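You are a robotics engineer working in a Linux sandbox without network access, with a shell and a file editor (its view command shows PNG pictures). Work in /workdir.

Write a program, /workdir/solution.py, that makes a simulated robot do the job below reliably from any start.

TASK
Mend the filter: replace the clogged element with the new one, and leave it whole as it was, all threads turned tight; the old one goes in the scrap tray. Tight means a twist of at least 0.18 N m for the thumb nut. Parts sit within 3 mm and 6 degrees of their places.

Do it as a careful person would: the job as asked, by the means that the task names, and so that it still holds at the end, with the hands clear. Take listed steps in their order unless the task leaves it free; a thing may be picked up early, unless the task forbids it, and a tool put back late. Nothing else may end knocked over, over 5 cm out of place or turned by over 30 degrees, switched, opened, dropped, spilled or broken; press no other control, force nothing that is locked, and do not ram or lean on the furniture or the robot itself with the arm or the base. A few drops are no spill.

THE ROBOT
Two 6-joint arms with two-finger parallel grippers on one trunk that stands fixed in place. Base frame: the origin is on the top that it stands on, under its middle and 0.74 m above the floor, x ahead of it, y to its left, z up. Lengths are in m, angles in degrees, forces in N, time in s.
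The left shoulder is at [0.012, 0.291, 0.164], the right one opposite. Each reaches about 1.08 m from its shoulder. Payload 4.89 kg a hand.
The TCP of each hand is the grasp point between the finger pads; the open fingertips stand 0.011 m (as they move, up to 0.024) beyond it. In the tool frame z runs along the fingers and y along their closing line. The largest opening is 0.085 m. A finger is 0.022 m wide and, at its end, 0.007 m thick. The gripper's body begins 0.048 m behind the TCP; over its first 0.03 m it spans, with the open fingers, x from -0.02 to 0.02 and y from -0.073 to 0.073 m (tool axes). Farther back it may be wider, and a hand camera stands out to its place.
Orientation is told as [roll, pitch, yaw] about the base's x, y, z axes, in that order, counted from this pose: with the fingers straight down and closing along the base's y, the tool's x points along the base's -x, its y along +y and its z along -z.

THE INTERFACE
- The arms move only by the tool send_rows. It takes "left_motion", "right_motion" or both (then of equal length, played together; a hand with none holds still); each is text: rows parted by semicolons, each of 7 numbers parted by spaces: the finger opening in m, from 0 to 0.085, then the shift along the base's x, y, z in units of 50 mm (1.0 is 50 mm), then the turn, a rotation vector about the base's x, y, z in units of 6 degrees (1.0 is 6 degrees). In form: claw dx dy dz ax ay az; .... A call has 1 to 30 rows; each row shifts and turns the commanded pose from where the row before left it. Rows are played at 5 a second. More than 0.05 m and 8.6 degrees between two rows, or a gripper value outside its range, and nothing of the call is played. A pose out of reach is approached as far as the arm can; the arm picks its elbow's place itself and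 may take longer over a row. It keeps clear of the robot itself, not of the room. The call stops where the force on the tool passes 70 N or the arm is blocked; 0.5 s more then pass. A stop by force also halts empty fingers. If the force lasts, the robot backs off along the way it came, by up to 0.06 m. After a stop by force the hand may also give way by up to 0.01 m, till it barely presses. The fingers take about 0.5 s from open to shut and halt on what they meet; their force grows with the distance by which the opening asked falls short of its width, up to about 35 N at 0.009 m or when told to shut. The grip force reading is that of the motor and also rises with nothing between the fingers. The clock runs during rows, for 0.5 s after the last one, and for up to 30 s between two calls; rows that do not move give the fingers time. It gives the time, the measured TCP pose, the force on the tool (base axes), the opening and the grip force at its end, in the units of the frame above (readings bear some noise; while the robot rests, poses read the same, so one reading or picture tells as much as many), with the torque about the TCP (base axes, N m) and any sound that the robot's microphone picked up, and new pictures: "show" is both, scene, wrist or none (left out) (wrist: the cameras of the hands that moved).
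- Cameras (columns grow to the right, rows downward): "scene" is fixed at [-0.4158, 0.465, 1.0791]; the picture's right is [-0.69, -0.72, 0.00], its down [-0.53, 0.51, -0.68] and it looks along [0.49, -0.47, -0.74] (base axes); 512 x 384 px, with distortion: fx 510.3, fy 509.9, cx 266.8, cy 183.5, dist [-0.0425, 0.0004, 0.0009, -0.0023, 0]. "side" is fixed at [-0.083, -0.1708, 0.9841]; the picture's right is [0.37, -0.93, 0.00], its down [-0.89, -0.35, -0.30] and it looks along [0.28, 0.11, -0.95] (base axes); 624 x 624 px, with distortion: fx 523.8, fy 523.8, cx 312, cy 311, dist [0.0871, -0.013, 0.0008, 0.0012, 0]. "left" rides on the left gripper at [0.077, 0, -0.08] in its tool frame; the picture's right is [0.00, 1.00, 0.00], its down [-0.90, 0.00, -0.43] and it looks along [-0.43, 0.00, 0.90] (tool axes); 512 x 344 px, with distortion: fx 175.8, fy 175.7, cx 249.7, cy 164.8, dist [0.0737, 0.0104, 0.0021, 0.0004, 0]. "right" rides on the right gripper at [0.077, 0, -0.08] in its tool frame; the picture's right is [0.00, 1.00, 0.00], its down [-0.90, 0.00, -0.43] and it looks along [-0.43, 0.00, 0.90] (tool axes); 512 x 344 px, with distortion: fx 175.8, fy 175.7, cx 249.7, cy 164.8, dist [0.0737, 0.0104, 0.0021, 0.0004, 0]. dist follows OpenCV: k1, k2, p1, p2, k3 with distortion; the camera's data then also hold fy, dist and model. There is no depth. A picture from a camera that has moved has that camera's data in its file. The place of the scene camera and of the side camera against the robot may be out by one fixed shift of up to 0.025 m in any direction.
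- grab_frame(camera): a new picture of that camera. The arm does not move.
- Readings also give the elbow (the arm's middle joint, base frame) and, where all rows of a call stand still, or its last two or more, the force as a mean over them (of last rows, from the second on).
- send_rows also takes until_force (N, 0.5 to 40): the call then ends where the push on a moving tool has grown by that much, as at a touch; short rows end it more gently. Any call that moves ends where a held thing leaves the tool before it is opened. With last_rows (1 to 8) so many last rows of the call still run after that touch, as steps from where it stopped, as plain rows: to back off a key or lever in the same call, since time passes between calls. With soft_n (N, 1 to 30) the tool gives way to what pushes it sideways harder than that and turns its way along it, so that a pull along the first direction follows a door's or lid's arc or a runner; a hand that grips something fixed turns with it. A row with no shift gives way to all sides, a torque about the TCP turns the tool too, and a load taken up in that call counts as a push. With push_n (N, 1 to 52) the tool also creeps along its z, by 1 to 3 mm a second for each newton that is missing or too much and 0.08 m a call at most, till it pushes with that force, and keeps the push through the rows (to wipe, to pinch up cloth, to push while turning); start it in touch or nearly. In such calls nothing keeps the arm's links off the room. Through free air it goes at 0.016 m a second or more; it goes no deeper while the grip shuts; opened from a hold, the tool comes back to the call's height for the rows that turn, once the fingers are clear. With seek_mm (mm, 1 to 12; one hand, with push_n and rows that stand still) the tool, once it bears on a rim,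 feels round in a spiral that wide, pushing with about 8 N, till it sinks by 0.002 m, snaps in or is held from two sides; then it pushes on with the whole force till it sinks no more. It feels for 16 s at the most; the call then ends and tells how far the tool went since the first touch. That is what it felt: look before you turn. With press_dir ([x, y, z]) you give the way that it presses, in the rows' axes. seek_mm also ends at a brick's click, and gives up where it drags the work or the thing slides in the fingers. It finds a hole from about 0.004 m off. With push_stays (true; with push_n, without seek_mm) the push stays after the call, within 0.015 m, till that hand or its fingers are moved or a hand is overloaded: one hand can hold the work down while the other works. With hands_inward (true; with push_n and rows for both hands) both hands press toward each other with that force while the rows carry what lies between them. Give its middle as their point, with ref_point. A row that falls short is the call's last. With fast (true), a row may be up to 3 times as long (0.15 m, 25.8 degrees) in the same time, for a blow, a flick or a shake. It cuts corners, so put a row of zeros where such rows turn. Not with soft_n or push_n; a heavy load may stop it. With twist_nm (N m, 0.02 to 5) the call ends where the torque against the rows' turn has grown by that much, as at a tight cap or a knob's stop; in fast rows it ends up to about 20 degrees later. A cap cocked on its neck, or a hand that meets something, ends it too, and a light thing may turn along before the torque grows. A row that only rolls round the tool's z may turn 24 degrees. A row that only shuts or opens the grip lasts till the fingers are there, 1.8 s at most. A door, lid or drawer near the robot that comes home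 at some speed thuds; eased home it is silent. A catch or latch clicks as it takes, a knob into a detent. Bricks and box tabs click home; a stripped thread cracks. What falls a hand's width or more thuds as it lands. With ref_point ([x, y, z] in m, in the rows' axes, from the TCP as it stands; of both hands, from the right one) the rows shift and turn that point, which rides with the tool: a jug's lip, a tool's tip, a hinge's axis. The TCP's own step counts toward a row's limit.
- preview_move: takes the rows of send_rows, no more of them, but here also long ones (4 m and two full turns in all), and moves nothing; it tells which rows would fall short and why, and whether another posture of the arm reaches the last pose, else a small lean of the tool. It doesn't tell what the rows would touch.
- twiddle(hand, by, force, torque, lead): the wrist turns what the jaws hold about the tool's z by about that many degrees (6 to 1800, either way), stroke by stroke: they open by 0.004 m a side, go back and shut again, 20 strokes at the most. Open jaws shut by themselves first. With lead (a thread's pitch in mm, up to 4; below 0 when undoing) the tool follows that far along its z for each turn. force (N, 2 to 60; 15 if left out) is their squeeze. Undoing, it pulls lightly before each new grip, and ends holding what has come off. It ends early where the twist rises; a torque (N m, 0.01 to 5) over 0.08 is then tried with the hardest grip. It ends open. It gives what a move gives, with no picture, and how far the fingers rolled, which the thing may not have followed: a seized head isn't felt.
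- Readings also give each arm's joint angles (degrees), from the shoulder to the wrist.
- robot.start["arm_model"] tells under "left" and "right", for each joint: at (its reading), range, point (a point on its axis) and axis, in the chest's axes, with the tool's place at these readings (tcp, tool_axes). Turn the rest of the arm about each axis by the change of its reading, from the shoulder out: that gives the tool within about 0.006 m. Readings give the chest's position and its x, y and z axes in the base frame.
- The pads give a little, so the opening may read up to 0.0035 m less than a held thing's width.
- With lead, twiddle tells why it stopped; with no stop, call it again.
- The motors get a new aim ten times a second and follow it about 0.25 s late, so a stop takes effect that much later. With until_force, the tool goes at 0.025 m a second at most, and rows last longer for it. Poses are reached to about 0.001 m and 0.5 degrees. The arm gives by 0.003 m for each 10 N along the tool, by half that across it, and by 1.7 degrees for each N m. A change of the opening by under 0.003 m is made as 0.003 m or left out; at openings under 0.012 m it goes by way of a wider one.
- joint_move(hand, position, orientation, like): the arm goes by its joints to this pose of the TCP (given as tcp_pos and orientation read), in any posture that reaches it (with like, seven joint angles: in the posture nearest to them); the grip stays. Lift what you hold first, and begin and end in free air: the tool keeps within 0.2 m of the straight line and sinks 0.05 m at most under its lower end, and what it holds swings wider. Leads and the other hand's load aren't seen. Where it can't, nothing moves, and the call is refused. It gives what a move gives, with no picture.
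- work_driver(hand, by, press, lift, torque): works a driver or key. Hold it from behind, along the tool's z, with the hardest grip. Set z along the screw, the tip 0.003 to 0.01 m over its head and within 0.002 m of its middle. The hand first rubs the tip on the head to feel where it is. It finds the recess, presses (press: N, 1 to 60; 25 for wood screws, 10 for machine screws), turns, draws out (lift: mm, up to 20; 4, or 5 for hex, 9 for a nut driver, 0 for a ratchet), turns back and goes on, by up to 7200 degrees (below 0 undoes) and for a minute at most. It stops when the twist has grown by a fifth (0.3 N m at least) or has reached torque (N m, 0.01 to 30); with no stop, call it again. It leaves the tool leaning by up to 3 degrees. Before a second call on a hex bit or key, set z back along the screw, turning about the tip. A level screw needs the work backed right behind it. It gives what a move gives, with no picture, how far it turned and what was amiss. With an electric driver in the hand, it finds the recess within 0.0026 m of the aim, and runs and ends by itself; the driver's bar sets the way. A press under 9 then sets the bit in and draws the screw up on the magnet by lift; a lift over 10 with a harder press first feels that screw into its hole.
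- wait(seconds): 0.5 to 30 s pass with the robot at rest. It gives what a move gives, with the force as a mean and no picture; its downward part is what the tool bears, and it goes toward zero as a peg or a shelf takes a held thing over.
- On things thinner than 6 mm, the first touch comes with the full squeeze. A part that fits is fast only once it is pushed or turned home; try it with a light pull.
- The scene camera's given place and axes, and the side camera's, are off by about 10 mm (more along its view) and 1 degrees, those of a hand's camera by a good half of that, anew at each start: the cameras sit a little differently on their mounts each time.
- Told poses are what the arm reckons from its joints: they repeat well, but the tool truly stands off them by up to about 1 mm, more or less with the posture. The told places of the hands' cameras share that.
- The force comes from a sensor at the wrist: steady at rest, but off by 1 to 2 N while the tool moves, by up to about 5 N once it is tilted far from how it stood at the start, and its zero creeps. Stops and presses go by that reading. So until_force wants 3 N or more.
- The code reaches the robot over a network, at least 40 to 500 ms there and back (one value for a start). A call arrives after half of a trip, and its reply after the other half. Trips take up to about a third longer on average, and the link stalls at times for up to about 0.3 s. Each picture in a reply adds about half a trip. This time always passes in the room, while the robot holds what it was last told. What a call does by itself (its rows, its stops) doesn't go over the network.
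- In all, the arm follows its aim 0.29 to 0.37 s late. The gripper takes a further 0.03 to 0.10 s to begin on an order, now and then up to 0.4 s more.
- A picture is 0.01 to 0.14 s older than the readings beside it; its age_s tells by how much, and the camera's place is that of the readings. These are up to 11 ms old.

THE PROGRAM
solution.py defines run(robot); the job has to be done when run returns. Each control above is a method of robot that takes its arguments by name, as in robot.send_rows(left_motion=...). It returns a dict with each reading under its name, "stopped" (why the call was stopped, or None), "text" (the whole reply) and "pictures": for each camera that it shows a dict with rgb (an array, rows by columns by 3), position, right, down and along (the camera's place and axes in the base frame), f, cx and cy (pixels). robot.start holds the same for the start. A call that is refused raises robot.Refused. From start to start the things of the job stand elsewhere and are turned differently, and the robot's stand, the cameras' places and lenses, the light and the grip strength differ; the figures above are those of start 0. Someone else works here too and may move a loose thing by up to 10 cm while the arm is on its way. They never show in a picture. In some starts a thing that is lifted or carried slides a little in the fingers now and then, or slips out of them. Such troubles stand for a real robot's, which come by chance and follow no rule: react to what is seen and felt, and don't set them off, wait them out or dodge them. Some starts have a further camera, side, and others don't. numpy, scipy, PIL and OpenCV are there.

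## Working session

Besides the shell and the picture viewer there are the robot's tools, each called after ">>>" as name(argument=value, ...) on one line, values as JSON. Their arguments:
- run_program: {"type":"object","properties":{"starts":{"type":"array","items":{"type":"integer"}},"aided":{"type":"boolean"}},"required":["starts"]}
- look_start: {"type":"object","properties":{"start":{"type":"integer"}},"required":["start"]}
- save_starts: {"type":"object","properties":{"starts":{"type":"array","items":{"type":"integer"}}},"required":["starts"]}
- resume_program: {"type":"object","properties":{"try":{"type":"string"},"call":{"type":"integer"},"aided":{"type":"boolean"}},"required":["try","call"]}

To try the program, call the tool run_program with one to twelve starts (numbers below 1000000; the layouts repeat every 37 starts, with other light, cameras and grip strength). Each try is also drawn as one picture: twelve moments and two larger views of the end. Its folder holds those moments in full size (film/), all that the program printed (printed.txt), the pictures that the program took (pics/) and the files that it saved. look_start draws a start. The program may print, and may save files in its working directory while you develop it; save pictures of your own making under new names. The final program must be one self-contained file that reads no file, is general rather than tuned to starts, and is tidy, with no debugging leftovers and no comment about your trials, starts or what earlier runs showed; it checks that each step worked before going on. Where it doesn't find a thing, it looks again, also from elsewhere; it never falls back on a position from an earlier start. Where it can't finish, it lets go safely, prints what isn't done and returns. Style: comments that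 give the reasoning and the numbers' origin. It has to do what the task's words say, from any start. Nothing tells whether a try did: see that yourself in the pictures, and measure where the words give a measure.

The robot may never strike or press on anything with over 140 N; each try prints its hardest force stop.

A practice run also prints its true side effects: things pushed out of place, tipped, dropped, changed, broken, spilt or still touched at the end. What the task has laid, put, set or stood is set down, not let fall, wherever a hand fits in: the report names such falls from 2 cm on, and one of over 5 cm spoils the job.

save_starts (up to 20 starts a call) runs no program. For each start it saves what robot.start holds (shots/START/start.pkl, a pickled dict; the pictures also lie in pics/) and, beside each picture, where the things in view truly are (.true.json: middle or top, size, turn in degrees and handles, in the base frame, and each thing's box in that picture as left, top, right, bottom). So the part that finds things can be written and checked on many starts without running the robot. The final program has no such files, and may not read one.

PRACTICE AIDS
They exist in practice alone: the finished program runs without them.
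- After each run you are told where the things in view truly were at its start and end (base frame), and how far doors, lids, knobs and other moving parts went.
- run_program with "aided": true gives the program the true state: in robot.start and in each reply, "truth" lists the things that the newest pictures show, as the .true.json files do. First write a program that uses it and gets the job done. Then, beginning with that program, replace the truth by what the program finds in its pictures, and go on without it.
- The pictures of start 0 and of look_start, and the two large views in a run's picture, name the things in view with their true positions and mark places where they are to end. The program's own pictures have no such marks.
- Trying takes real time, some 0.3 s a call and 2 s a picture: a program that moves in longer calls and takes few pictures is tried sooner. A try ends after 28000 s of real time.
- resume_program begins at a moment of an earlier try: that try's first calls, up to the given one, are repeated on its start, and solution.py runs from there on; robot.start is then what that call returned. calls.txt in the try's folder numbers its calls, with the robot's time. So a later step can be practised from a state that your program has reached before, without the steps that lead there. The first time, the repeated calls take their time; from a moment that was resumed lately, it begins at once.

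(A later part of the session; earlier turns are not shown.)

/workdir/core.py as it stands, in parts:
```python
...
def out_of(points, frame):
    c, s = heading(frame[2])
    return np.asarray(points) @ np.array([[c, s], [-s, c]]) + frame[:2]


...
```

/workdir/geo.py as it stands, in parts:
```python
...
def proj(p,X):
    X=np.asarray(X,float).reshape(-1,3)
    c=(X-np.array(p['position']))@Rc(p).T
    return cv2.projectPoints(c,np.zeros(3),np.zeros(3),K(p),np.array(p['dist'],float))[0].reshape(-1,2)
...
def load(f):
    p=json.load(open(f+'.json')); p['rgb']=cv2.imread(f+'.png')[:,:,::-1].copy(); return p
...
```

>>> run_program(starts=[37,38,39,40,41,42,43,44,45,46,47,48], aided=true)

```text
start 37: the program ran to its end; ended at 53 s after 24 calls; force stops 0; side effects: none; picture: runs/016_start37/film.png
truly, at the start (base frame, m): new element middle [0.076, 0.121, 0.024], turned -176.0 degrees; filter bowl middle [0.145, -0.01, 0.064], turned -90.0 degrees; thumb nut middle [0.145, -0.01, 0.104], turned -90.0 degrees; clogged element middle [0.145, -0.01, 0.056], turned -90.0 degrees; scrap tray top [0.07, -0.176, 0.004], turned -112.0 degrees; light switch rocker middle [0.534, 0.2, 0.453], turned to 7.0 degrees (shut -7.0, open 7.0); filter leaflet middle [0.389, -0.018, 0.133], turned -84.0 degrees
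truly, at the end (base frame, m): new element middle [0.076, 0.121, 0.024], turned -176.0 degrees; spring seat middle [0.145, -0.01, 0.086], turned -90.0 degrees; filter bowl middle [0.145, -0.01, 0.064], turned -90.0 degrees; thumb nut middle [0.145, -0.01, 0.104], turned -90.0 degrees; clogged element middle [0.145, -0.01, 0.056], turned -90.0 degrees; scrap tray top [0.07, -0.176, 0.004], turned -112.0 degrees; scrap tray middle [0.07, -0.176, 0.013], turned -112.0 degrees; filter leaflet middle [0.389, -0.018, 0.133], turned -84.0 degrees
truly, parts that move: light switch rocker turns from -7 (shut) to 7 (open) degrees: 7 at the start, 7 to 7 on the way, 7 at the end
['scene', 'right', 'left', 'side']
left -230 -70

start 38: the program ran to its end; ended at 55 s after 23 calls; force stops 0; side effects: none; picture: runs/016_start38/film.png
truly, at the start (base frame, m): new element middle [0.055, 0.171, 0.024], turned -44.0 degrees; spring seat middle [0.095, 0.04, 0.086], turned -90.0 degrees; filter bowl middle [0.095, 0.04, 0.064], turned -88.0 degrees; thumb nut middle [0.095, 0.04, 0.104], turned -88.0 degrees; clogged element middle [0.095, 0.04, 0.056], turned -90.0 degrees; scrap tray top [0.195, -0.222, 0.004], turned -92.0 degrees; filter leaflet middle [0.228, 0.126, 0.136], turned -83.0 degrees; scrap tray middle [0.195, -0.222, 0.013], turned -92.0 degrees
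truly, at the end (base frame, m): new element middle [0.055, 0.171, 0.024], turned -44.0 degrees; spring seat middle [0.095, 0.04, 0.086], turned -90.0 degrees; filter bowl middle [0.095, 0.04, 0.064], turned -88.0 degrees; thumb nut middle [0.095, 0.04, 0.104], turned -88.0 degrees; clogged element middle [0.095, 0.04, 0.056], turned -90.0 degrees; scrap tray top [0.195, -0.222, 0.004], turned -92.0 degrees; filter leaflet middle [0.228, 0.126, 0.136], turned -83.0 degrees; scrap tray middle [0.195, -0.222, 0.013], turned -92.0 degrees
['scene', 'right', 'left', 'side']
left -230 -70

start 39: the program ran to its end; ended at 50 s after 24 calls; force stops 0; side effects: none; picture: runs/016_start39/film.png
truly, at the start (base frame, m): new element middle [0.046, 0.08, 0.024], turned -176.0 degrees; filter bowl middle [0.145, -0.01, 0.064], turned -90.0 degrees; thumb nut middle [0.145, -0.01, 0.104], turned -90.0 degrees; clogged element middle [0.145, -0.01, 0.056], turned -90.0 degrees; scrap tray top [0.074, -0.191, 0.004], turned -117.0 degrees; light switch rocker middle [0.534, 0.2, 0.453], turned to 7.0 degrees (shut -7.0, open 7.0); filter leaflet middle [0.353, -0.075, 0.133], turned -89.0 degrees
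truly, at the end (base frame, m): new element middle [0.046, 0.08, 0.024], turned -176.0 degrees; spring seat middle [0.145, -0.01, 0.086], turned -90.0 degrees; filter bowl middle [0.145, -0.01, 0.064], turned -90.0 degrees; thumb nut middle [0.145, -0.01, 0.104], turned -90.0 degrees; clogged element middle [0.145, -0.01, 0.056], turned -90.0 degrees; scrap tray top [0.074, -0.191, 0.004], turned -117.0 degrees; scrap tray middle [0.074, -0.191, 0.013], turned -117.0 degrees; filter leaflet middle [0.353, -0.075, 0.133], turned -89.0 degrees
truly, parts that move: light switch rocker turns from -7 (shut) to 7 (open) degrees: 7 at the start, 7 to 7 on the way, 7 at the end
['scene', 'right', 'left', 'side']
left -230 -70

start 40: the program ran to its end; ended at 57 s after 23 calls; force stops 0; side effects: none; picture: runs/016_start40/film.png
truly, at the start (base frame, m): new element middle [0.063, 0.189, 0.024], turned 6.0 degrees; filter bowl middle [0.095, 0.04, 0.064], turned -90.0 degrees; thumb nut middle [0.095, 0.04, 0.104], turned -90.0 degrees; clogged element middle [0.095, 0.04, 0.056], turned -90.0 degrees; scrap tray top [0.024, -0.23, 0.004], turned -52.0 degrees; light switch rocker middle [0.484, 0.25, 0.453], turned to 7.0 degrees (shut -7.0, open 7.0); filter leaflet middle [0.338, 0.096, 0.133], turned -96.0 degrees
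truly, at the end (base frame, m): new element middle [0.063, 0.189, 0.024], turned 6.0 degrees; spring seat middle [0.095, 0.04, 0.086], turned -90.0 degrees; filter bowl middle [0.095, 0.04, 0.064], turned -90.0 degrees; thumb nut middle [0.095, 0.04, 0.104], turned -90.0 degrees; clogged element middle [0.095, 0.04, 0.056], turned -90.0 degrees; scrap tray top [0.024, -0.23, 0.004], turned -52.0 degrees; filter leaflet middle [0.338, 0.096, 0.133], turned -96.0 degrees; scrap tray middle [0.024, -0.23, 0.013], turned -52.0 degrees
truly, parts that move: light switch rocker turns from -7 (shut) to 7 (open) degrees: 7 at the start, 7 to 7 on the way, 7 at the end
['scene', 'right', 'left', 'side']
right 70 230

start 41: the program ran to its end; ended at 53 s after 25 calls; force stops 0; side effects: none; picture: runs/016_start41/film.png
truly, at the start (base frame, m): new element middle [0.139, 0.092, 0.024], turned 84.0 degrees; spring seat middle [0.145, -0.01, 0.086], turned -90.0 degrees; filter bowl middle [0.145, -0.01, 0.064], turned -90.0 degrees; thumb nut middle [0.145, -0.01, 0.104], turned -90.0 degrees; clogged element middle [0.145, -0.01, 0.056], turned -90.0 degrees; scrap tray top [0.063, -0.189, 0.004], turned -105.0 degrees; light switch rocker middle [0.533, 0.2, 0.453], turned to 7.0 degrees (shut -7.0, open 7.0); filter leaflet middle [0.398, -0.123, 0.133], turned -96.0 degrees
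truly, at the end (base frame, m): new element middle [0.139, 0.092, 0.024], turned 84.0 degrees; spring seat middle [0.145, -0.01, 0.086], turned -90.0 degrees; filter bowl middle [0.145, -0.01, 0.064], turned -90.0 degrees; thumb nut middle [0.145, -0.01, 0.104], turned -90.0 degrees; clogged element middle [0.145, -0.01, 0.056], turned -90.0 degrees; scrap tray top [0.063, -0.189, 0.004], turned -105.0 degrees; scrap tray middle [0.063, -0.189, 0.013], turned -105.0 degrees; filter leaflet middle [0.398, -0.123, 0.133], turned -96.0 degrees
truly, parts that move: light switch rocker turns from -7 (shut) to 7 (open) degrees: 7 at the start, 7 to 7 on the way, 7 at the end
['scene', 'right', 'left', 'side']
left -230 -70

start 42: the program ran to its end; ended at 48 s after 24 calls; force stops 0; side effects: none; picture: runs/016_start42/film.png
truly, at the start (base frame, m): new element middle [0.066, 0.075, 0.024], turned 98.0 degrees; spring seat middle [0.145, -0.01, 0.086], turned -90.0 degrees; filter bowl middle [0.145, -0.01, 0.064], turned -90.0 degrees; thumb nut middle [0.145, -0.01, 0.104], turned -90.0 degrees; clogged element middle [0.145, -0.01, 0.056], turned -90.0 degrees; scrap tray top [0.141, -0.16, 0.004], turned -74.0 degrees; light switch rocker middle [0.533, 0.2, 0.453], turned to 7.0 degrees (shut -7.0, open 7.0); filter leaflet middle [0.355, -0.014, 0.133], turned -92.0 degrees
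truly, at the end (base frame, m): new element middle [0.066, 0.075, 0.024], turned 98.0 degrees; spring seat middle [0.145, -0.01, 0.086], turned -90.0 degrees; filter bowl middle [0.145, -0.01, 0.064], turned -90.0 degrees; thumb nut middle [0.145, -0.01, 0.104], turned -90.0 degrees; clogged element middle [0.145, -0.01, 0.056], turned -90.0 degrees; scrap tray top [0.141, -0.16, 0.004], turned -74.0 degrees; scrap tray middle [0.141, -0.16, 0.013], turned -74.0 degrees; filter leaflet middle [0.355, -0.014, 0.133], turned -92.0 degrees
truly, parts that move: light switch rocker turns from -7 (shut) to 7 (open) degrees: 7 at the start, 7 to 7 on the way, 7 at the end
['scene', 'right', 'left', 'side']
left -230 -70

start 43: the program ran to its end; ended at 50 s after 25 calls; force stops 0; side effects: none; picture: runs/016_start43/film.png
truly, at the start (base frame, m): new element middle [0.188, -0.173, 0.024], turned -34.0 degrees; spring seat middle [0.105, -0.04, 0.086], turned 90.0 degrees; filter bowl middle [0.105, -0.04, 0.064], turned 90.0 degrees; thumb nut middle [0.105, -0.04, 0.104], turned 90.0 degrees; clogged element middle [0.105, -0.04, 0.056], turned 90.0 degrees; scrap tray top [0.09, 0.153, 0.004], turned 97.0 degrees
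truly, at the end (base frame, m): new element middle [0.188, -0.173, 0.024], turned -34.0 degrees; spring seat middle [0.105, -0.04, 0.086], turned 90.0 degrees; filter bowl middle [0.105, -0.04, 0.064], turned 90.0 degrees; thumb nut middle [0.105, -0.04, 0.104], turned 90.0 degrees; clogged element middle [0.105, -0.04, 0.056], turned 90.0 degrees; scrap tray top [0.09, 0.153, 0.004], turned 97.0 degrees; scrap tray middle [0.09, 0.153, 0.013], turned 97.0 degrees; filter leaflet middle [-0.168, -0.089, 0.133], turned 93.0 degrees; bolt carton middle [0.08, 0.58, 0.012], turned 85.0 degrees
['scene', 'right', 'left', 'side']
right 70 230

start 44: the program ran to its end; ended at 47 s after 24 calls; force stops 0; side effects: none; picture: runs/016_start44/film.png
truly, at the start (base frame, m): new element middle [0.107, 0.21, 0.024], turned -171.0 degrees; spring seat middle [0.145, -0.01, 0.086], turned -90.0 degrees; filter bowl middle [0.145, -0.01, 0.064], turned -90.0 degrees; thumb nut middle [0.145, -0.01, 0.104], turned -90.0 degrees; clogged element middle [0.145, -0.01, 0.056], turned -90.0 degrees; scrap tray top [0.27, -0.24, 0.004], turned -51.0 degrees; light switch rocker middle [0.534, 0.2, 0.453], turned to 7.0 degrees (shut -7.0, open 7.0); scrap tray middle [0.27, -0.24, 0.013], turned -51.0 degrees; filter leaflet middle [0.352, 0.087, 0.133], turned -91.0 degrees
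truly, at the end (base frame, m): new element middle [0.107, 0.21, 0.024], turned -171.0 degrees; spring seat middle [0.145, -0.01, 0.086], turned -90.0 degrees; filter bowl middle [0.145, -0.01, 0.064], turned -90.0 degrees; thumb nut middle [0.145, -0.01, 0.104], turned -90.0 degrees; clogged element middle [0.145, -0.01, 0.056], turned -90.0 degrees; scrap tray top [0.27, -0.24, 0.004], turned -51.0 degrees; scrap tray middle [0.27, -0.24, 0.013], turned -51.0 degrees; filter leaflet middle [0.352, 0.087, 0.133], turned -91.0 degrees; grease tin middle [0.255, -0.635, 0.012], turned -90.0 degrees; bolt carton middle [0.17, -0.63, 0.012], turned -95.0 degrees
truly, parts that move: light switch rocker turns from -7 (shut) to 7 (open) degrees: 7 at the start, 7 to 7 on the way, 7 at the end
['scene', 'right', 'left', 'side']
right 70 220

start 45: the program ran to its end; ended at 52 s after 25 calls; force stops 0; side effects: none; picture: runs/016_start45/film.png
truly, at the start (base frame, m): new element middle [0.122, 0.229, 0.024], turned 145.0 degrees; spring seat middle [0.145, 0.09, 0.086], turned -90.0 degrees; filter bowl middle [0.145, 0.09, 0.064], turned -90.0 degrees; thumb nut middle [0.145, 0.09, 0.104], turned -90.0 degrees; clogged element middle [0.145, 0.09, 0.056], turned -90.0 degrees; scrap tray top [0.113, -0.188, 0.004], turned -121.0 degrees; light switch rocker middle [0.534, 0.3, 0.453], turned to 7.0 degrees (shut -7.0, open 7.0); grease tin middle [0.255, -0.535, 0.012], turned -90.0 degrees; scrap tray middle [0.113, -0.188, 0.013], turned -121.0 degrees
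truly, at the end (base frame, m): new element middle [0.122, 0.229, 0.024], turned 145.0 degrees; spring seat middle [0.145, 0.09, 0.086], turned -90.0 degrees; filter bowl middle [0.145, 0.09, 0.064], turned -90.0 degrees; thumb nut middle [0.145, 0.09, 0.104], turned -90.0 degrees; clogged element middle [0.145, 0.09, 0.056], turned -90.0 degrees; scrap tray top [0.113, -0.188, 0.004], turned -121.0 degrees; scrap tray middle [0.113, -0.188, 0.013], turned -121.0 degrees; bolt carton middle [0.17, -0.53, 0.012], turned -95.0 degrees; seal carton middle [0.085, -0.535, 0.011], turned -84.0 degrees; filter leaflet middle [0.389, 0.098, 0.133], turned -79.0 degrees; grease tin middle [0.255, -0.535, 0.012], turned -90.0 degrees
truly, parts that move: light switch rocker turns from -7 (shut) to 7 (open) degrees: 7 at the start, 7 to 7 on the way, 7 at the end
['scene', 'right', 'left', 'side']
right 70 230

start 46: the program ran to its end; ended at 47 s after 23 calls; force stops 0; side effects: none; picture: runs/016_start46/film.png
truly, at the start (base frame, m): new element middle [0.161, 0.22, 0.024], turned -84.0 degrees; filter bowl middle [0.145, -0.01, 0.064], turned -90.0 degrees; thumb nut middle [0.145, -0.01, 0.104], turned -90.0 degrees; clogged element middle [0.145, -0.01, 0.056], turned -90.0 degrees; scrap tray top [0.049, -0.218, 0.004], turned -76.0 degrees; filter leaflet middle [0.359, -0.04, 0.133], turned -86.0 degrees
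truly, at the end (base frame, m): new element middle [0.161, 0.22, 0.024], turned -84.0 degrees; spring seat middle [0.145, -0.01, 0.086], turned -90.0 degrees; filter bowl middle [0.145, -0.01, 0.064], turned -90.0 degrees; thumb nut middle [0.145, -0.01, 0.104], turned -90.0 degrees; clogged element middle [0.145, -0.01, 0.056], turned -90.0 degrees; scrap tray top [0.049, -0.218, 0.004], turned -76.0 degrees; filter leaflet middle [0.359, -0.04, 0.133], turned -86.0 degrees
['scene', 'right', 'left', 'side']
right 70 220

start 47: the program ran to its end; ended at 44 s after 23 calls; force stops 0; side effects: none; picture: runs/016_start47/film.png
truly, at the start (base frame, m): new element middle [0.078, 0.233, 0.024], turned -10.0 degrees; spring seat middle [0.095, 0.04, 0.086], turned -90.0 degrees; filter bowl middle [0.095, 0.04, 0.064], turned -90.0 degrees; thumb nut middle [0.095, 0.04, 0.104], turned -90.0 degrees; clogged element middle [0.095, 0.04, 0.056], turned -90.0 degrees; scrap tray top [0.08, -0.211, 0.004], turned -95.0 degrees; light switch rocker middle [0.484, 0.25, 0.453], turned to 7.0 degrees (shut -7.0, open 7.0); filter leaflet middle [0.354, -0.017, 0.133], turned -96.0 degrees
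truly, at the end (base frame, m): new element middle [0.078, 0.233, 0.024], turned -10.0 degrees; spring seat middle [0.095, 0.04, 0.086], turned -90.0 degrees; filter bowl middle [0.095, 0.04, 0.064], turned -90.0 degrees; thumb nut middle [0.095, 0.04, 0.104], turned -90.0 degrees; clogged element middle [0.095, 0.04, 0.056], turned -90.0 degrees; scrap tray top [0.08, -0.211, 0.004], turned -95.0 degrees; filter leaflet middle [0.354, -0.017, 0.133], turned -96.0 degrees
truly, parts that move: light switch rocker turns from -7 (shut) to 7 (open) degrees: 7 at the start, 7 to 7 on the way, 7 at the end
['scene', 'right', 'left', 'side']
right 70 230

start 48: the program ran to its end; ended at 49 s after 25 calls; force stops 0; side effects: none; picture: runs/016_start48/film.png
truly, at the start (base frame, m): new element middle [0.101, 0.146, 0.024], turned 67.0 degrees; spring seat middle [0.145, -0.01, 0.086], turned -90.0 degrees; filter bowl middle [0.145, -0.01, 0.064], turned -90.0 degrees; thumb nut middle [0.145, -0.01, 0.104], turned -90.0 degrees; clogged element middle [0.145, -0.01, 0.056], turned -90.0 degrees; scrap tray top [0.137, -0.191, 0.004], turned -112.0 degrees; light switch rocker middle [0.534, 0.2, 0.453], turned to 7.0 degrees (shut -7.0, open 7.0); filter leaflet middle [0.416, -0.027, 0.133], turned -91.0 degrees
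truly, at the end (base frame, m): new element middle [0.101, 0.146, 0.024], turned 67.0 degrees; spring seat middle [0.145, -0.01, 0.086], turned -90.0 degrees; filter bowl middle [0.145, -0.01, 0.064], turned -90.0 degrees; thumb nut middle [0.145, -0.01, 0.104], turned -90.0 degrees; clogged element middle [0.145, -0.01, 0.056], turned -90.0 degrees; scrap tray top [0.137, -0.191, 0.004], turned -112.0 degrees; scrap tray middle [0.137, -0.191, 0.013], turned -112.0 degrees; filter leaflet middle [0.416, -0.027, 0.133], turned -91.0 degrees
truly, parts that move: light switch rocker turns from -7 (shut) to 7 (open) degrees: 7 at the start, 7 to 7 on the way, 7 at the end
['scene', 'right', 'left', 'side']
left -230 -70
```

>>> run_program(starts=[49,50,51,52,54,55,57,59,60,62,63,68], aided=true)

```text
start 49: the program ran to its end; ended at 55 s after 24 calls; force stops 0; side effects: none; picture: runs/017_start49/film.png
truly, at the start (base frame, m): new element middle [0.047, 0.102, 0.024], turned 69.0 degrees; spring seat middle [0.145, -0.01, 0.086], turned -90.0 degrees; filter bowl middle [0.145, -0.01, 0.064], turned -90.0 degrees; thumb nut middle [0.145, -0.01, 0.104], turned -90.0 degrees; clogged element middle [0.145, -0.01, 0.056], turned -90.0 degrees; scrap tray top [0.11, -0.242, 0.004], turned -92.0 degrees; light switch rocker middle [0.534, 0.2, 0.453], turned to 7.0 degrees (shut -7.0, open 7.0); filter leaflet middle [0.364, 0.015, 0.133], turned -97.0 degrees
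truly, at the end (base frame, m): new element middle [0.047, 0.102, 0.024], turned 69.0 degrees; spring seat middle [0.145, -0.01, 0.086], turned -90.0 degrees; filter bowl middle [0.145, -0.01, 0.064], turned -90.0 degrees; thumb nut middle [0.145, -0.01, 0.104], turned -90.0 degrees; clogged element middle [0.145, -0.01, 0.056], turned -90.0 degrees; scrap tray top [0.11, -0.242, 0.004], turned -92.0 degrees; scrap tray middle [0.11, -0.242, 0.013], turned -92.0 degrees; filter leaflet middle [0.364, 0.015, 0.133], turned -97.0 degrees; bolt carton middle [0.17, -0.63, 0.012], turned -95.0 degrees; seal carton middle [0.085, -0.635, 0.011], turned -84.0 degrees; grease tin middle [0.255, -0.635, 0.012], turned -90.0 degrees
truly, parts that move: light switch rocker turns from -7 (shut) to 7 (open) degrees: 7 at the start, 7 to 7 on the way, 7 at the end
['scene', 'right', 'left', 'side']
left -230 -70

start 50: the program ran to its end; ended at 48 s after 25 calls; force stops 0; side effects: none; picture: runs/017_start50/film.png
truly, at the start (base frame, m): new element middle [0.229, 0.16, 0.024], turned -106.0 degrees; spring seat middle [0.145, 0.09, 0.086], turned -90.0 degrees; filter bowl middle [0.145, 0.09, 0.064], turned -90.0 degrees; thumb nut middle [0.145, 0.09, 0.104], turned -90.0 degrees; clogged element middle [0.145, 0.09, 0.056], turned -90.0 degrees; scrap tray top [0.067, -0.165, 0.004], turned -62.0 degrees; light switch rocker middle [0.534, 0.3, 0.453], turned to 7.0 degrees (shut -7.0, open 7.0); filter leaflet middle [0.381, 0.165, 0.133], turned -94.0 degrees
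truly, at the end (base frame, m): new element middle [0.229, 0.16, 0.024], turned -106.0 degrees; spring seat middle [0.145, 0.09, 0.086], turned -90.0 degrees; filter bowl middle [0.145, 0.09, 0.064], turned -90.0 degrees; thumb nut middle [0.145, 0.09, 0.104], turned -90.0 degrees; clogged element middle [0.145, 0.09, 0.056], turned -90.0 degrees; scrap tray top [0.067, -0.165, 0.004], turned -62.0 degrees; scrap tray middle [0.067, -0.165, 0.013], turned -62.0 degrees; seal carton middle [0.085, -0.535, 0.011], turned -84.0 degrees; bolt carton middle [0.17, -0.53, 0.012], turned -95.0 degrees; grease tin middle [0.255, -0.535, 0.012], turned -90.0 degrees
truly, parts that move: light switch rocker turns from -7 (shut) to 7 (open) degrees: 7 at the start, 7 to 7 on the way, 7 at the end
['scene', 'right', 'left', 'side']
left -220 -70

start 51: the program ran to its end; ended at 55 s after 25 calls; force stops 0; side effects: none; picture: runs/017_start51/film.png
truly, at the start (base frame, m): new element middle [0.032, 0.117, 0.024], turned 164.0 degrees; filter bowl middle [0.145, -0.01, 0.064], turned -90.0 degrees; thumb nut middle [0.145, -0.01, 0.104], turned -90.0 degrees; clogged element middle [0.145, -0.01, 0.056], turned -90.0 degrees; scrap tray top [0.144, -0.174, 0.004], turned -122.0 degrees; filter leaflet middle [0.376, -0.119, 0.133], turned -91.0 degrees; scrap tray middle [0.144, -0.174, 0.013], turned -122.0 degrees
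truly, at the end (base frame, m): new element middle [0.032, 0.117, 0.024], turned 164.0 degrees; filter bowl middle [0.145, -0.01, 0.064], turned -90.0 degrees; thumb nut middle [0.145, -0.01, 0.104], turned -90.0 degrees; clogged element middle [0.145, -0.01, 0.056], turned -90.0 degrees; scrap tray top [0.144, -0.174, 0.004], turned -122.0 degrees; scrap tray middle [0.144, -0.174, 0.013], turned -122.0 degrees; filter leaflet middle [0.376, -0.119, 0.133], turned -91.0 degrees
['scene', 'right', 'left', 'side']
left -230 -70

start 52: the program ran to its end; ended at 46 s after 22 calls; force stops 0; side effects: none; picture: runs/017_start52/film.png
truly, at the start (base frame, m): new element middle [0.025, 0.221, 0.024], turned -121.0 degrees; spring seat middle [0.145, -0.01, 0.086], turned -90.0 degrees; filter bowl middle [0.145, -0.01, 0.064], turned -90.0 degrees; thumb nut middle [0.145, -0.01, 0.104], turned -90.0 degrees; clogged element middle [0.145, -0.01, 0.056], turned -90.0 degrees; scrap tray top [0.223, -0.28, 0.004], turned -84.0 degrees; light switch rocker middle [0.534, 0.2, 0.453], turned to 7.0 degrees (shut -7.0, open 7.0); filter leaflet middle [0.403, -0.061, 0.133], turned -89.0 degrees; scrap tray middle [0.223, -0.28, 0.013], turned -84.0 degrees
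truly, at the end (base frame, m): new element middle [0.025, 0.221, 0.024], turned -121.0 degrees; spring seat middle [0.145, -0.01, 0.086], turned -90.0 degrees; filter bowl middle [0.145, -0.01, 0.064], turned -90.0 degrees; thumb nut middle [0.145, -0.01, 0.104], turned -90.0 degrees; clogged element middle [0.145, -0.01, 0.056], turned -90.0 degrees; scrap tray top [0.223, -0.28, 0.004], turned -84.0 degrees
truly, parts that move: light switch rocker turns from -7 (shut) to 7 (open) degrees: 7 at the start, 7 to 7 on the way, 7 at the end
['scene', 'right', 'left', 'side']
right 70 220

start 54: the program ran to its end; ended at 52 s after 25 calls; force stops 0; side effects: none; picture: runs/017_start54/film.png
truly, at the start (base frame, m): new element middle [0.249, -0.045, 0.024], turned 118.0 degrees; spring seat middle [0.105, -0.04, 0.086], turned 90.0 degrees; filter bowl middle [0.105, -0.04, 0.064], turned 90.0 degrees; thumb nut middle [0.105, -0.04, 0.104], turned 90.0 degrees; clogged element middle [0.105, -0.04, 0.056], turned 90.0 degrees; scrap tray top [0.147, 0.138, 0.004], turned 56.0 degrees
truly, at the end (base frame, m): new element middle [0.249, -0.045, 0.024], turned 118.0 degrees; spring seat middle [0.105, -0.04, 0.086], turned 90.0 degrees; filter bowl middle [0.105, -0.04, 0.064], turned 90.0 degrees; thumb nut middle [0.105, -0.04, 0.104], turned 90.0 degrees; clogged element middle [0.105, -0.04, 0.056], turned 90.0 degrees; scrap tray top [0.147, 0.138, 0.004], turned 56.0 degrees; scrap tray middle [0.147, 0.138, 0.013], turned 56.0 degrees; filter leaflet middle [-0.165, -0.12, 0.133], turned 89.0 degrees
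['scene', 'right', 'left', 'side']
left -230 -70

start 55: the program ran to its end; ended at 50 s after 25 calls; force stops 0; side effects: none; picture: runs/017_start55/film.png
truly, at the start (base frame, m): new element middle [0.073, 0.199, 0.024], turned -78.0 degrees; spring seat middle [0.145, 0.09, 0.086], turned -90.0 degrees; filter bowl middle [0.145, 0.09, 0.064], turned -90.0 degrees; thumb nut middle [0.145, 0.09, 0.104], turned -90.0 degrees; clogged element middle [0.145, 0.09, 0.056], turned -90.0 degrees; scrap tray top [0.091, -0.171, 0.004], turned -119.0 degrees; filter leaflet middle [0.4, 0.126, 0.133], turned -90.0 degrees
truly, at the end (base frame, m): new element middle [0.073, 0.199, 0.024], turned -78.0 degrees; spring seat middle [0.145, 0.09, 0.086], turned -90.0 degrees; filter bowl middle [0.145, 0.09, 0.064], turned -90.0 degrees; thumb nut middle [0.145, 0.09, 0.104], turned -90.0 degrees; clogged element middle [0.145, 0.09, 0.056], turned -90.0 degrees; scrap tray top [0.091, -0.171, 0.004], turned -119.0 degrees; scrap tray middle [0.091, -0.171, 0.013], turned -119.0 degrees; seal carton middle [0.085, -0.535, 0.011], turned -84.0 degrees; bolt carton middle [0.17, -0.53, 0.012], turned -95.0 degrees; grease tin middle [0.255, -0.535, 0.012], turned -90.0 degrees; filter leaflet middle [0.4, 0.126, 0.133], turned -90.0 degrees
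['scene', 'right', 'left', 'side']
right 70 230

start 57: the program ran to its end; ended at 52 s after 25 calls; force stops 0; side effects: none; picture: runs/017_start57/film.png
truly, at the start (base frame, m): new element middle [0.083, 0.171, 0.024], turned -130.0 degrees; spring seat middle [0.145, 0.09, 0.086], turned -90.0 degrees; filter bowl middle [0.145, 0.09, 0.064], turned -90.0 degrees; thumb nut middle [0.145, 0.09, 0.104], turned -90.0 degrees; clogged element middle [0.145, 0.09, 0.056], turned -90.0 degrees; scrap tray top [0.057, -0.142, 0.004], turned -119.0 degrees; filter leaflet middle [0.389, 0.011, 0.133], turned -91.0 degrees
truly, at the end (base frame, m): new element middle [0.083, 0.171, 0.024], turned -130.0 degrees; spring seat middle [0.145, 0.09, 0.086], turned -90.0 degrees; filter bowl middle [0.145, 0.09, 0.064], turned -90.0 degrees; thumb nut middle [0.145, 0.09, 0.104], turned -90.0 degrees; clogged element middle [0.145, 0.09, 0.056], turned -90.0 degrees; scrap tray top [0.057, -0.142, 0.004], turned -119.0 degrees; scrap tray middle [0.057, -0.142, 0.013], turned -119.0 degrees; filter leaflet middle [0.389, 0.011, 0.133], turned -91.0 degrees; seal carton middle [0.085, -0.535, 0.011], turned -84.0 degrees; bolt carton middle [0.17, -0.53, 0.012], turned -95.0 degrees
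['scene', 'right', 'left', 'side']
left -220 -70

start 59: the program ran to its end; ended at 47 s after 25 calls; force stops 0; side effects: none; picture: runs/017_start59/film.png
truly, at the start (base frame, m): new element middle [0.021, 0.175, 0.024], turned -7.0 degrees; spring seat middle [0.145, 0.09, 0.086], turned -90.0 degrees; filter bowl middle [0.145, 0.09, 0.064], turned -90.0 degrees; thumb nut middle [0.145, 0.09, 0.104], turned -90.0 degrees; clogged element middle [0.145, 0.09, 0.056], turned -90.0 degrees; scrap tray top [0.138, -0.097, 0.004], turned -83.0 degrees; light switch rocker middle [0.534, 0.3, 0.453], turned to 7.0 degrees (shut -7.0, open 7.0); filter leaflet middle [0.356, -0.037, 0.133], turned -91.0 degrees
truly, at the end (base frame, m): new element middle [0.021, 0.175, 0.024], turned -7.0 degrees; spring seat middle [0.145, 0.09, 0.086], turned -90.0 degrees; filter bowl middle [0.145, 0.09, 0.064], turned -90.0 degrees; thumb nut middle [0.145, 0.09, 0.104], turned -90.0 degrees; clogged element middle [0.145, 0.09, 0.056], turned -90.0 degrees; scrap tray top [0.138, -0.097, 0.004], turned -83.0 degrees; scrap tray middle [0.138, -0.097, 0.013], turned -83.0 degrees; filter leaflet middle [0.356, -0.037, 0.133], turned -91.0 degrees
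truly, parts that move: light switch rocker turns from -7 (shut) to 7 (open) degrees: 7 at the start, 7 to 7 on the way, 7 at the end
['scene', 'right', 'left', 'side']
left -220 -70

start 60: the program ran to its end; ended at 57 s after 26 calls; force stops 0; side effects: none; picture: runs/017_start60/film.png
truly, at the start (base frame, m): new element middle [0.011, 0.118, 0.024], turned 178.0 degrees; filter bowl middle [0.145, -0.01, 0.064], turned -90.0 degrees; thumb nut middle [0.145, -0.01, 0.104], turned -90.0 degrees; clogged element middle [0.145, -0.01, 0.056], turned -90.0 degrees; scrap tray top [0.102, -0.234, 0.004], turned -58.0 degrees; filter leaflet middle [0.353, 0.034, 0.133], turned -93.0 degrees
truly, at the end (base frame, m): new element middle [0.011, 0.118, 0.024], turned 178.0 degrees; filter bowl middle [0.145, -0.01, 0.064], turned -90.0 degrees; thumb nut middle [0.145, -0.01, 0.104], turned -90.0 degrees; clogged element middle [0.145, -0.01, 0.056], turned -90.0 degrees; scrap tray top [0.102, -0.234, 0.004], turned -58.0 degrees; scrap tray middle [0.102, -0.234, 0.013], turned -58.0 degrees; filter leaflet middle [0.353, 0.034, 0.133], turned -93.0 degrees; bolt carton middle [0.17, -0.63, 0.012], turned -95.0 degrees; seal carton middle [0.085, -0.635, 0.011], turned -84.0 degrees
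['scene', 'right', 'left', 'side']
left -230 -70

start 62: the program ran to its end; ended at 51 s after 24 calls; force stops 0; side effects: none; picture: runs/017_start62/film.png
truly, at the start (base frame, m): new element middle [0.058, 0.081, 0.024], turned 175.0 degrees; spring seat middle [0.145, 0.09, 0.086], turned -90.0 degrees; filter bowl middle [0.145, 0.09, 0.064], turned -90.0 degrees; thumb nut middle [0.145, 0.09, 0.104], turned -90.0 degrees; clogged element middle [0.145, 0.09, 0.056], turned -90.0 degrees; scrap tray top [0.078, -0.165, 0.004], turned -89.0 degrees; filter leaflet middle [0.386, 0.027, 0.133], turned -79.0 degrees; grease tin middle [0.255, -0.535, 0.012], turned -90.0 degrees; bolt carton middle [0.17, -0.53, 0.012], turned -95.0 degrees; scrap tray middle [0.078, -0.165, 0.013], turned -89.0 degrees
truly, at the end (base frame, m): new element middle [0.058, 0.081, 0.024], turned 175.0 degrees; spring seat middle [0.145, 0.09, 0.086], turned -90.0 degrees; filter bowl middle [0.145, 0.09, 0.064], turned -90.0 degrees; thumb nut middle [0.145, 0.09, 0.104], turned -90.0 degrees; clogged element middle [0.145, 0.09, 0.056], turned -90.0 degrees; scrap tray top [0.078, -0.165, 0.004], turned -89.0 degrees; scrap tray middle [0.078, -0.165, 0.013], turned -89.0 degrees; filter leaflet middle [0.386, 0.027, 0.133], turned -79.0 degrees; seal carton middle [0.085, -0.535, 0.011], turned -84.0 degrees; bolt carton middle [0.17, -0.53, 0.012], turned -95.0 degrees; grease tin middle [0.255, -0.535, 0.012], turned -90.0 degrees
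['scene', 'right', 'left', 'side']
left -220 -70

start 63: the program ran to its end; ended at 55 s after 25 calls; force stops 0; side effects: none; picture: runs/017_start63/film.png
truly, at the start (base frame, m): new element middle [0.016, 0.118, 0.024], turned -178.0 degrees; spring seat middle [0.095, 0.04, 0.086], turned -90.0 degrees; filter bowl middle [0.095, 0.04, 0.064], turned -90.0 degrees; thumb nut middle [0.095, 0.04, 0.104], turned -90.0 degrees; clogged element middle [0.095, 0.04, 0.056], turned -90.0 degrees; scrap tray top [0.102, -0.23, 0.004], turned -65.0 degrees; filter leaflet middle [0.32, -0.014, 0.133], turned -81.0 degrees; scrap tray middle [0.102, -0.23, 0.013], turned -65.0 degrees
truly, at the end (base frame, m): new element middle [0.016, 0.118, 0.024], turned -178.0 degrees; spring seat middle [0.095, 0.04, 0.086], turned -90.0 degrees; filter bowl middle [0.095, 0.04, 0.064], turned -90.0 degrees; thumb nut middle [0.095, 0.04, 0.104], turned -90.0 degrees; clogged element middle [0.095, 0.04, 0.056], turned -90.0 degrees; scrap tray top [0.102, -0.23, 0.004], turned -65.0 degrees; scrap tray middle [0.102, -0.23, 0.013], turned -65.0 degrees; filter leaflet middle [0.32, -0.014, 0.133], turned -81.0 degrees; bolt carton middle [0.12, -0.58, 0.012], turned -95.0 degrees; seal carton middle [0.035, -0.585, 0.011], turned -84.0 degrees; grease tin middle [0.205, -0.585, 0.012], turned -90.0 degrees
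['scene', 'right', 'left', 'side']
left -230 -70

start 68: the program ran to its end; ended at 50 s after 23 calls; force stops 0; side effects: none; picture: runs/017_start68/film.png
truly, at the start (base frame, m): new element middle [0.199, 0.259, 0.024], turned 66.0 degrees; spring seat middle [0.145, -0.01, 0.086], turned -90.0 degrees; filter bowl middle [0.145, -0.01, 0.064], turned -90.0 degrees; thumb nut middle [0.145, -0.01, 0.104], turned -90.0 degrees; clogged element middle [0.145, -0.01, 0.056], turned -90.0 degrees; scrap tray top [0.046, -0.265, 0.004], turned -77.0 degrees; light switch rocker middle [0.534, 0.2, 0.453], turned to 7.0 degrees (shut -7.0, open 7.0); filter leaflet middle [0.363, -0.097, 0.133], turned -84.0 degrees
truly, at the end (base frame, m): new element middle [0.199, 0.259, 0.024], turned 66.0 degrees; spring seat middle [0.145, -0.01, 0.086], turned -90.0 degrees; filter bowl middle [0.145, -0.01, 0.064], turned -90.0 degrees; thumb nut middle [0.145, -0.01, 0.104], turned -90.0 degrees; clogged element middle [0.145, -0.01, 0.056], turned -90.0 degrees; scrap tray top [0.046, -0.265, 0.004], turned -77.0 degrees; filter leaflet middle [0.363, -0.097, 0.133], turned -84.0 degrees
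truly, parts that move: light switch rocker turns from -7 (shut) to 7 (open) degrees: 7 at the start, 7 to 7 on the way, 7 at the end
['scene', 'right', 'left', 'side']
right 70 220
```

```bash
cd /workdir; cat > data.py <<'E'
import pickle,glob,numpy as np,cv2
def runs(pat='01[67]'):
    out={}
    for f in sorted(glob.glob(f'/workdir/runs/{pat}_start*/data.pkl')):
        out[int(f.split('start')[1].split('/')[0])]=pickle.load(open(f,'rb'))
    return out
def sheet(ims,cols,f,sc=1):
    ims=[cv2.resize(i,None,fx=sc,fy=sc,interpolation=cv2.INTER_AREA if sc<1 else cv2.INTER_CUBIC) for i in ims]
    ims=[np.dstack([i]*3) if i.ndim==2 else i for i in ims]
    h=max(i.shape[0] for i in ims); w=max(i.shape[1] for i in ims)
    ims=[cv2.copyMakeBorder(np.ascontiguousarray(i),0,h-i.shape[0]+2,0,w-i.shape[1]+2,cv2.BORDER_CONSTANT) for i in ims]
    while len(ims)%cols: ims.append(ims[0]*0)
    cv2.imwrite(f,np.vstack([np.hstack(ims[i:i+cols]) for i in range(0,len(ims),cols)])[:,:,::-1])
E
python3 - <<'E'
from data import *
D=runs(); ims=[]
for s in (38,40,43,44,50,52,59,68):
    ims+=[x['pic']['rgb'] for x in D[s]['shots'] if x['tag']=='survey']
sheet(ims,4,'v/a.png',0.72)
E
```

```text
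(no output)
```

View /workdir/v/a.png

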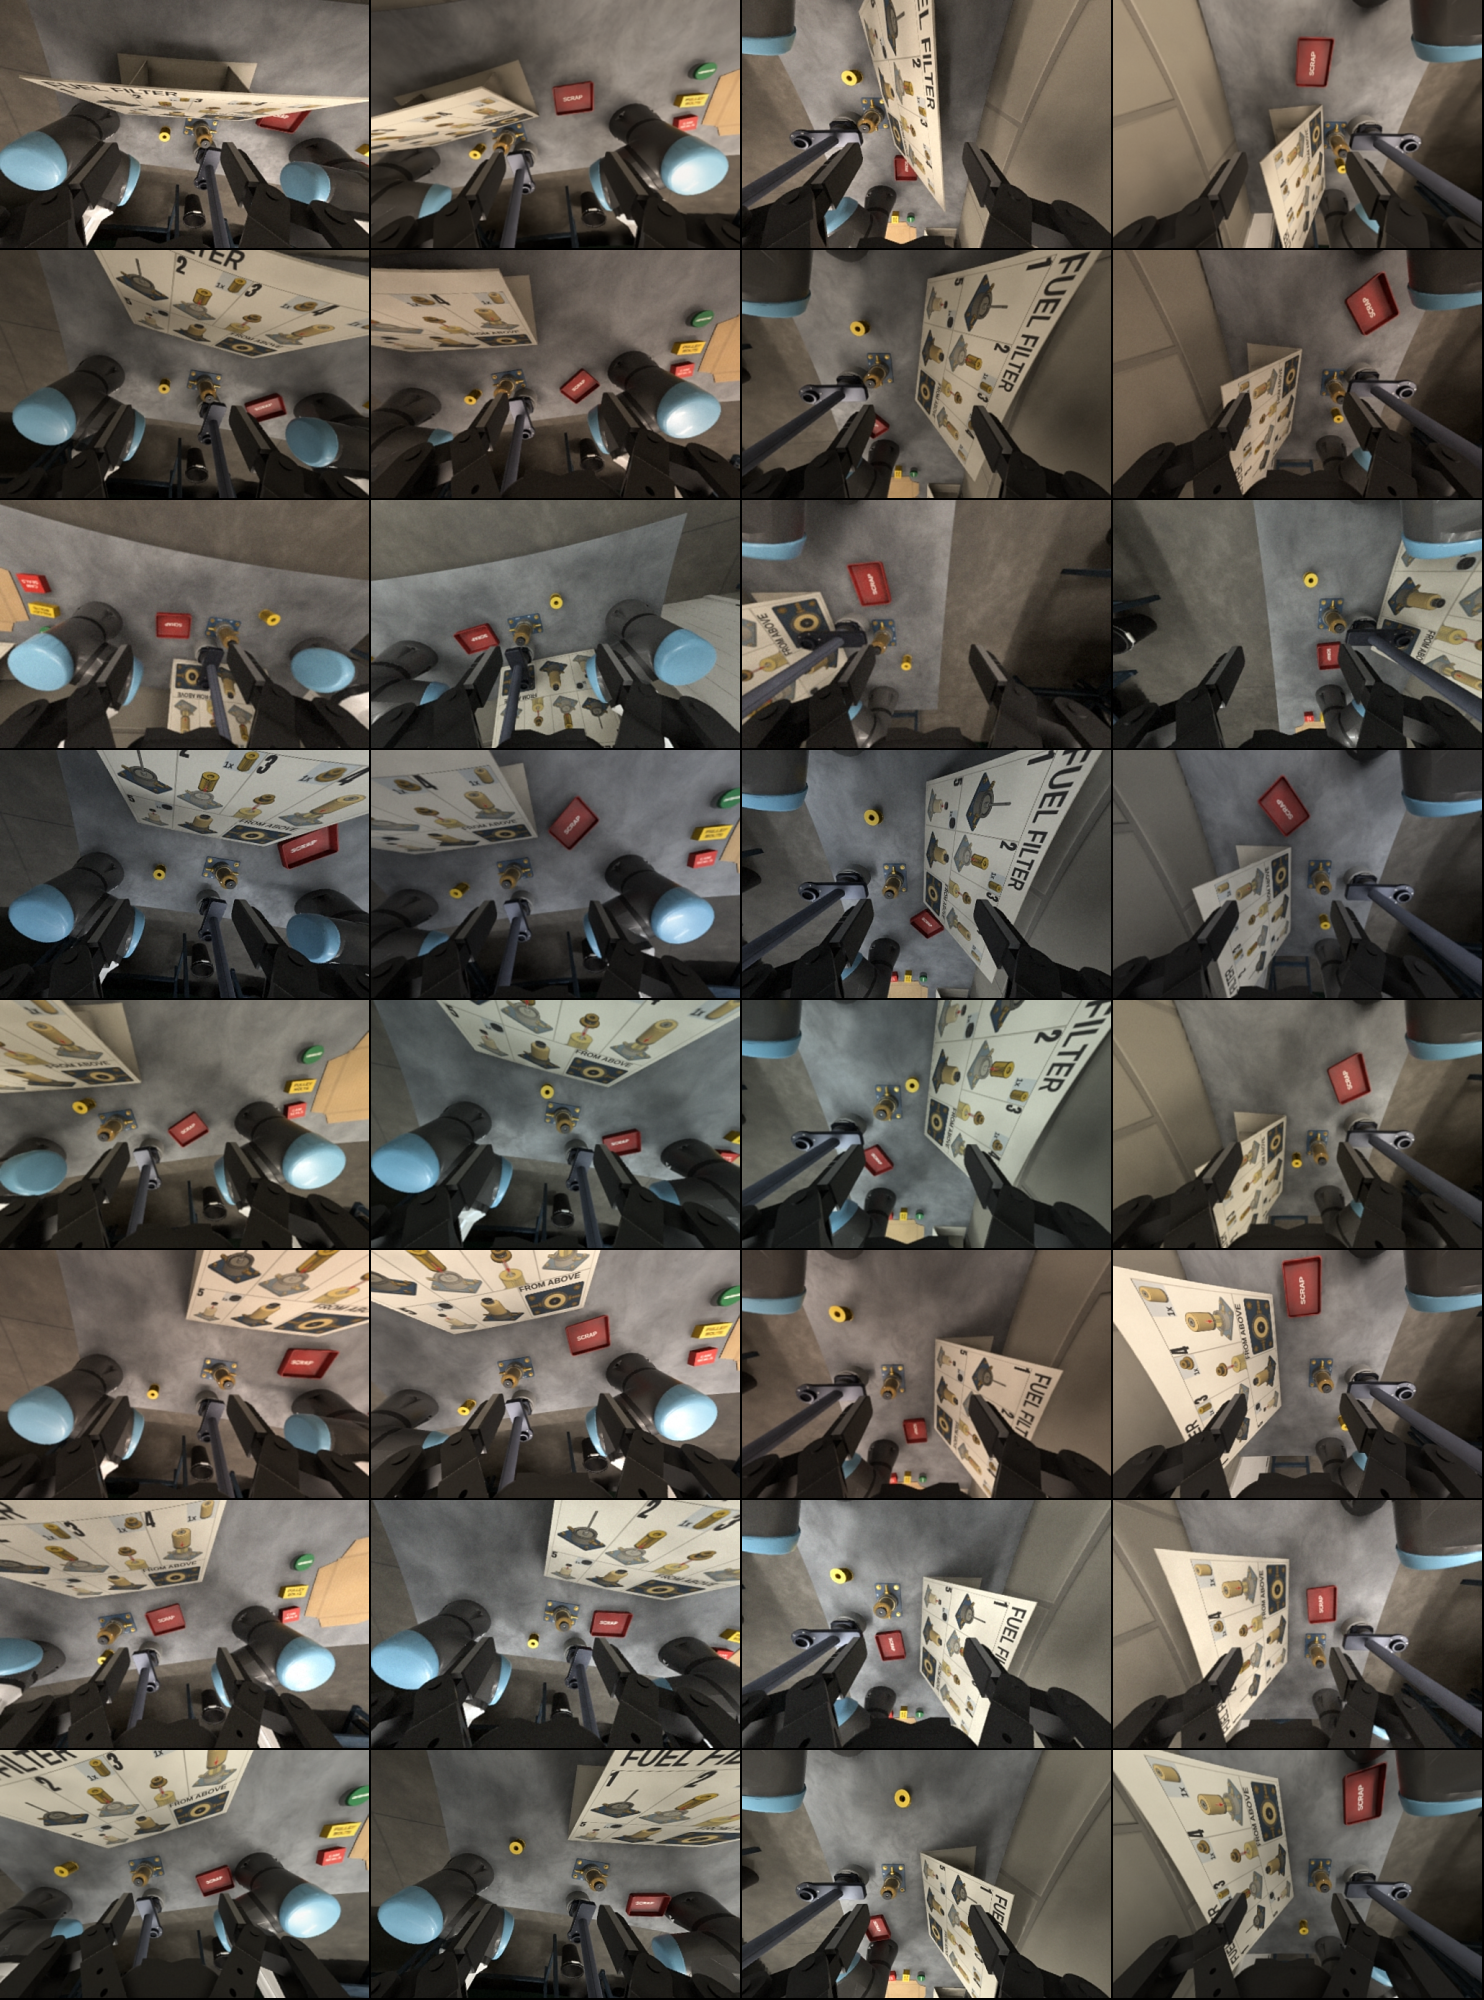

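```bash
cd /workdir; python3 - <<'E'
from data import *
from geo import *
from core import out_of
D=runs(); ims=[]
for s in (38,43,52):
    c=D[s]['truth']['filter leaflet']; fr=np.r_[c['centre'][:2],c['yaw']+90]
    for x in D[s]['shots']:
        if x['tag']!='survey': continue
        p=x['pic']; im=p['rgb'].copy()
        C=np.array([[-.0965,-.21,0],[-.0965,.21,0],[.0965,.21,.265],[.0965,-.21,.265]])
        P=np.concatenate([np.linspace(C[i],C[(i+1)%4],30) for i in range(4)]); P[:,:2]=out_of(P[:,:2],fr)
        for u in proj(p,P):
            if np.abs(u).max()<2000: cv2.circle(im,tuple(u.round().astype(int)),1,(255,0,0),-1)
        ims.append(im)
sheet(ims,4,'v/a.png',0.8)
ims=[]
for s in (38,44,50,60):
    ims+=[x['pic']['rgb'][60:260,156:356] for x in D[s]['shots'] if x['tag'] in('nut',)]+[x['pic']['rgb'][60:260,156:356] for x in D[s]['shots'] if x['tag'] in('new',)]
sheet(ims,6,'v/b.png',1.35)
E
```

```text
(no output)
```

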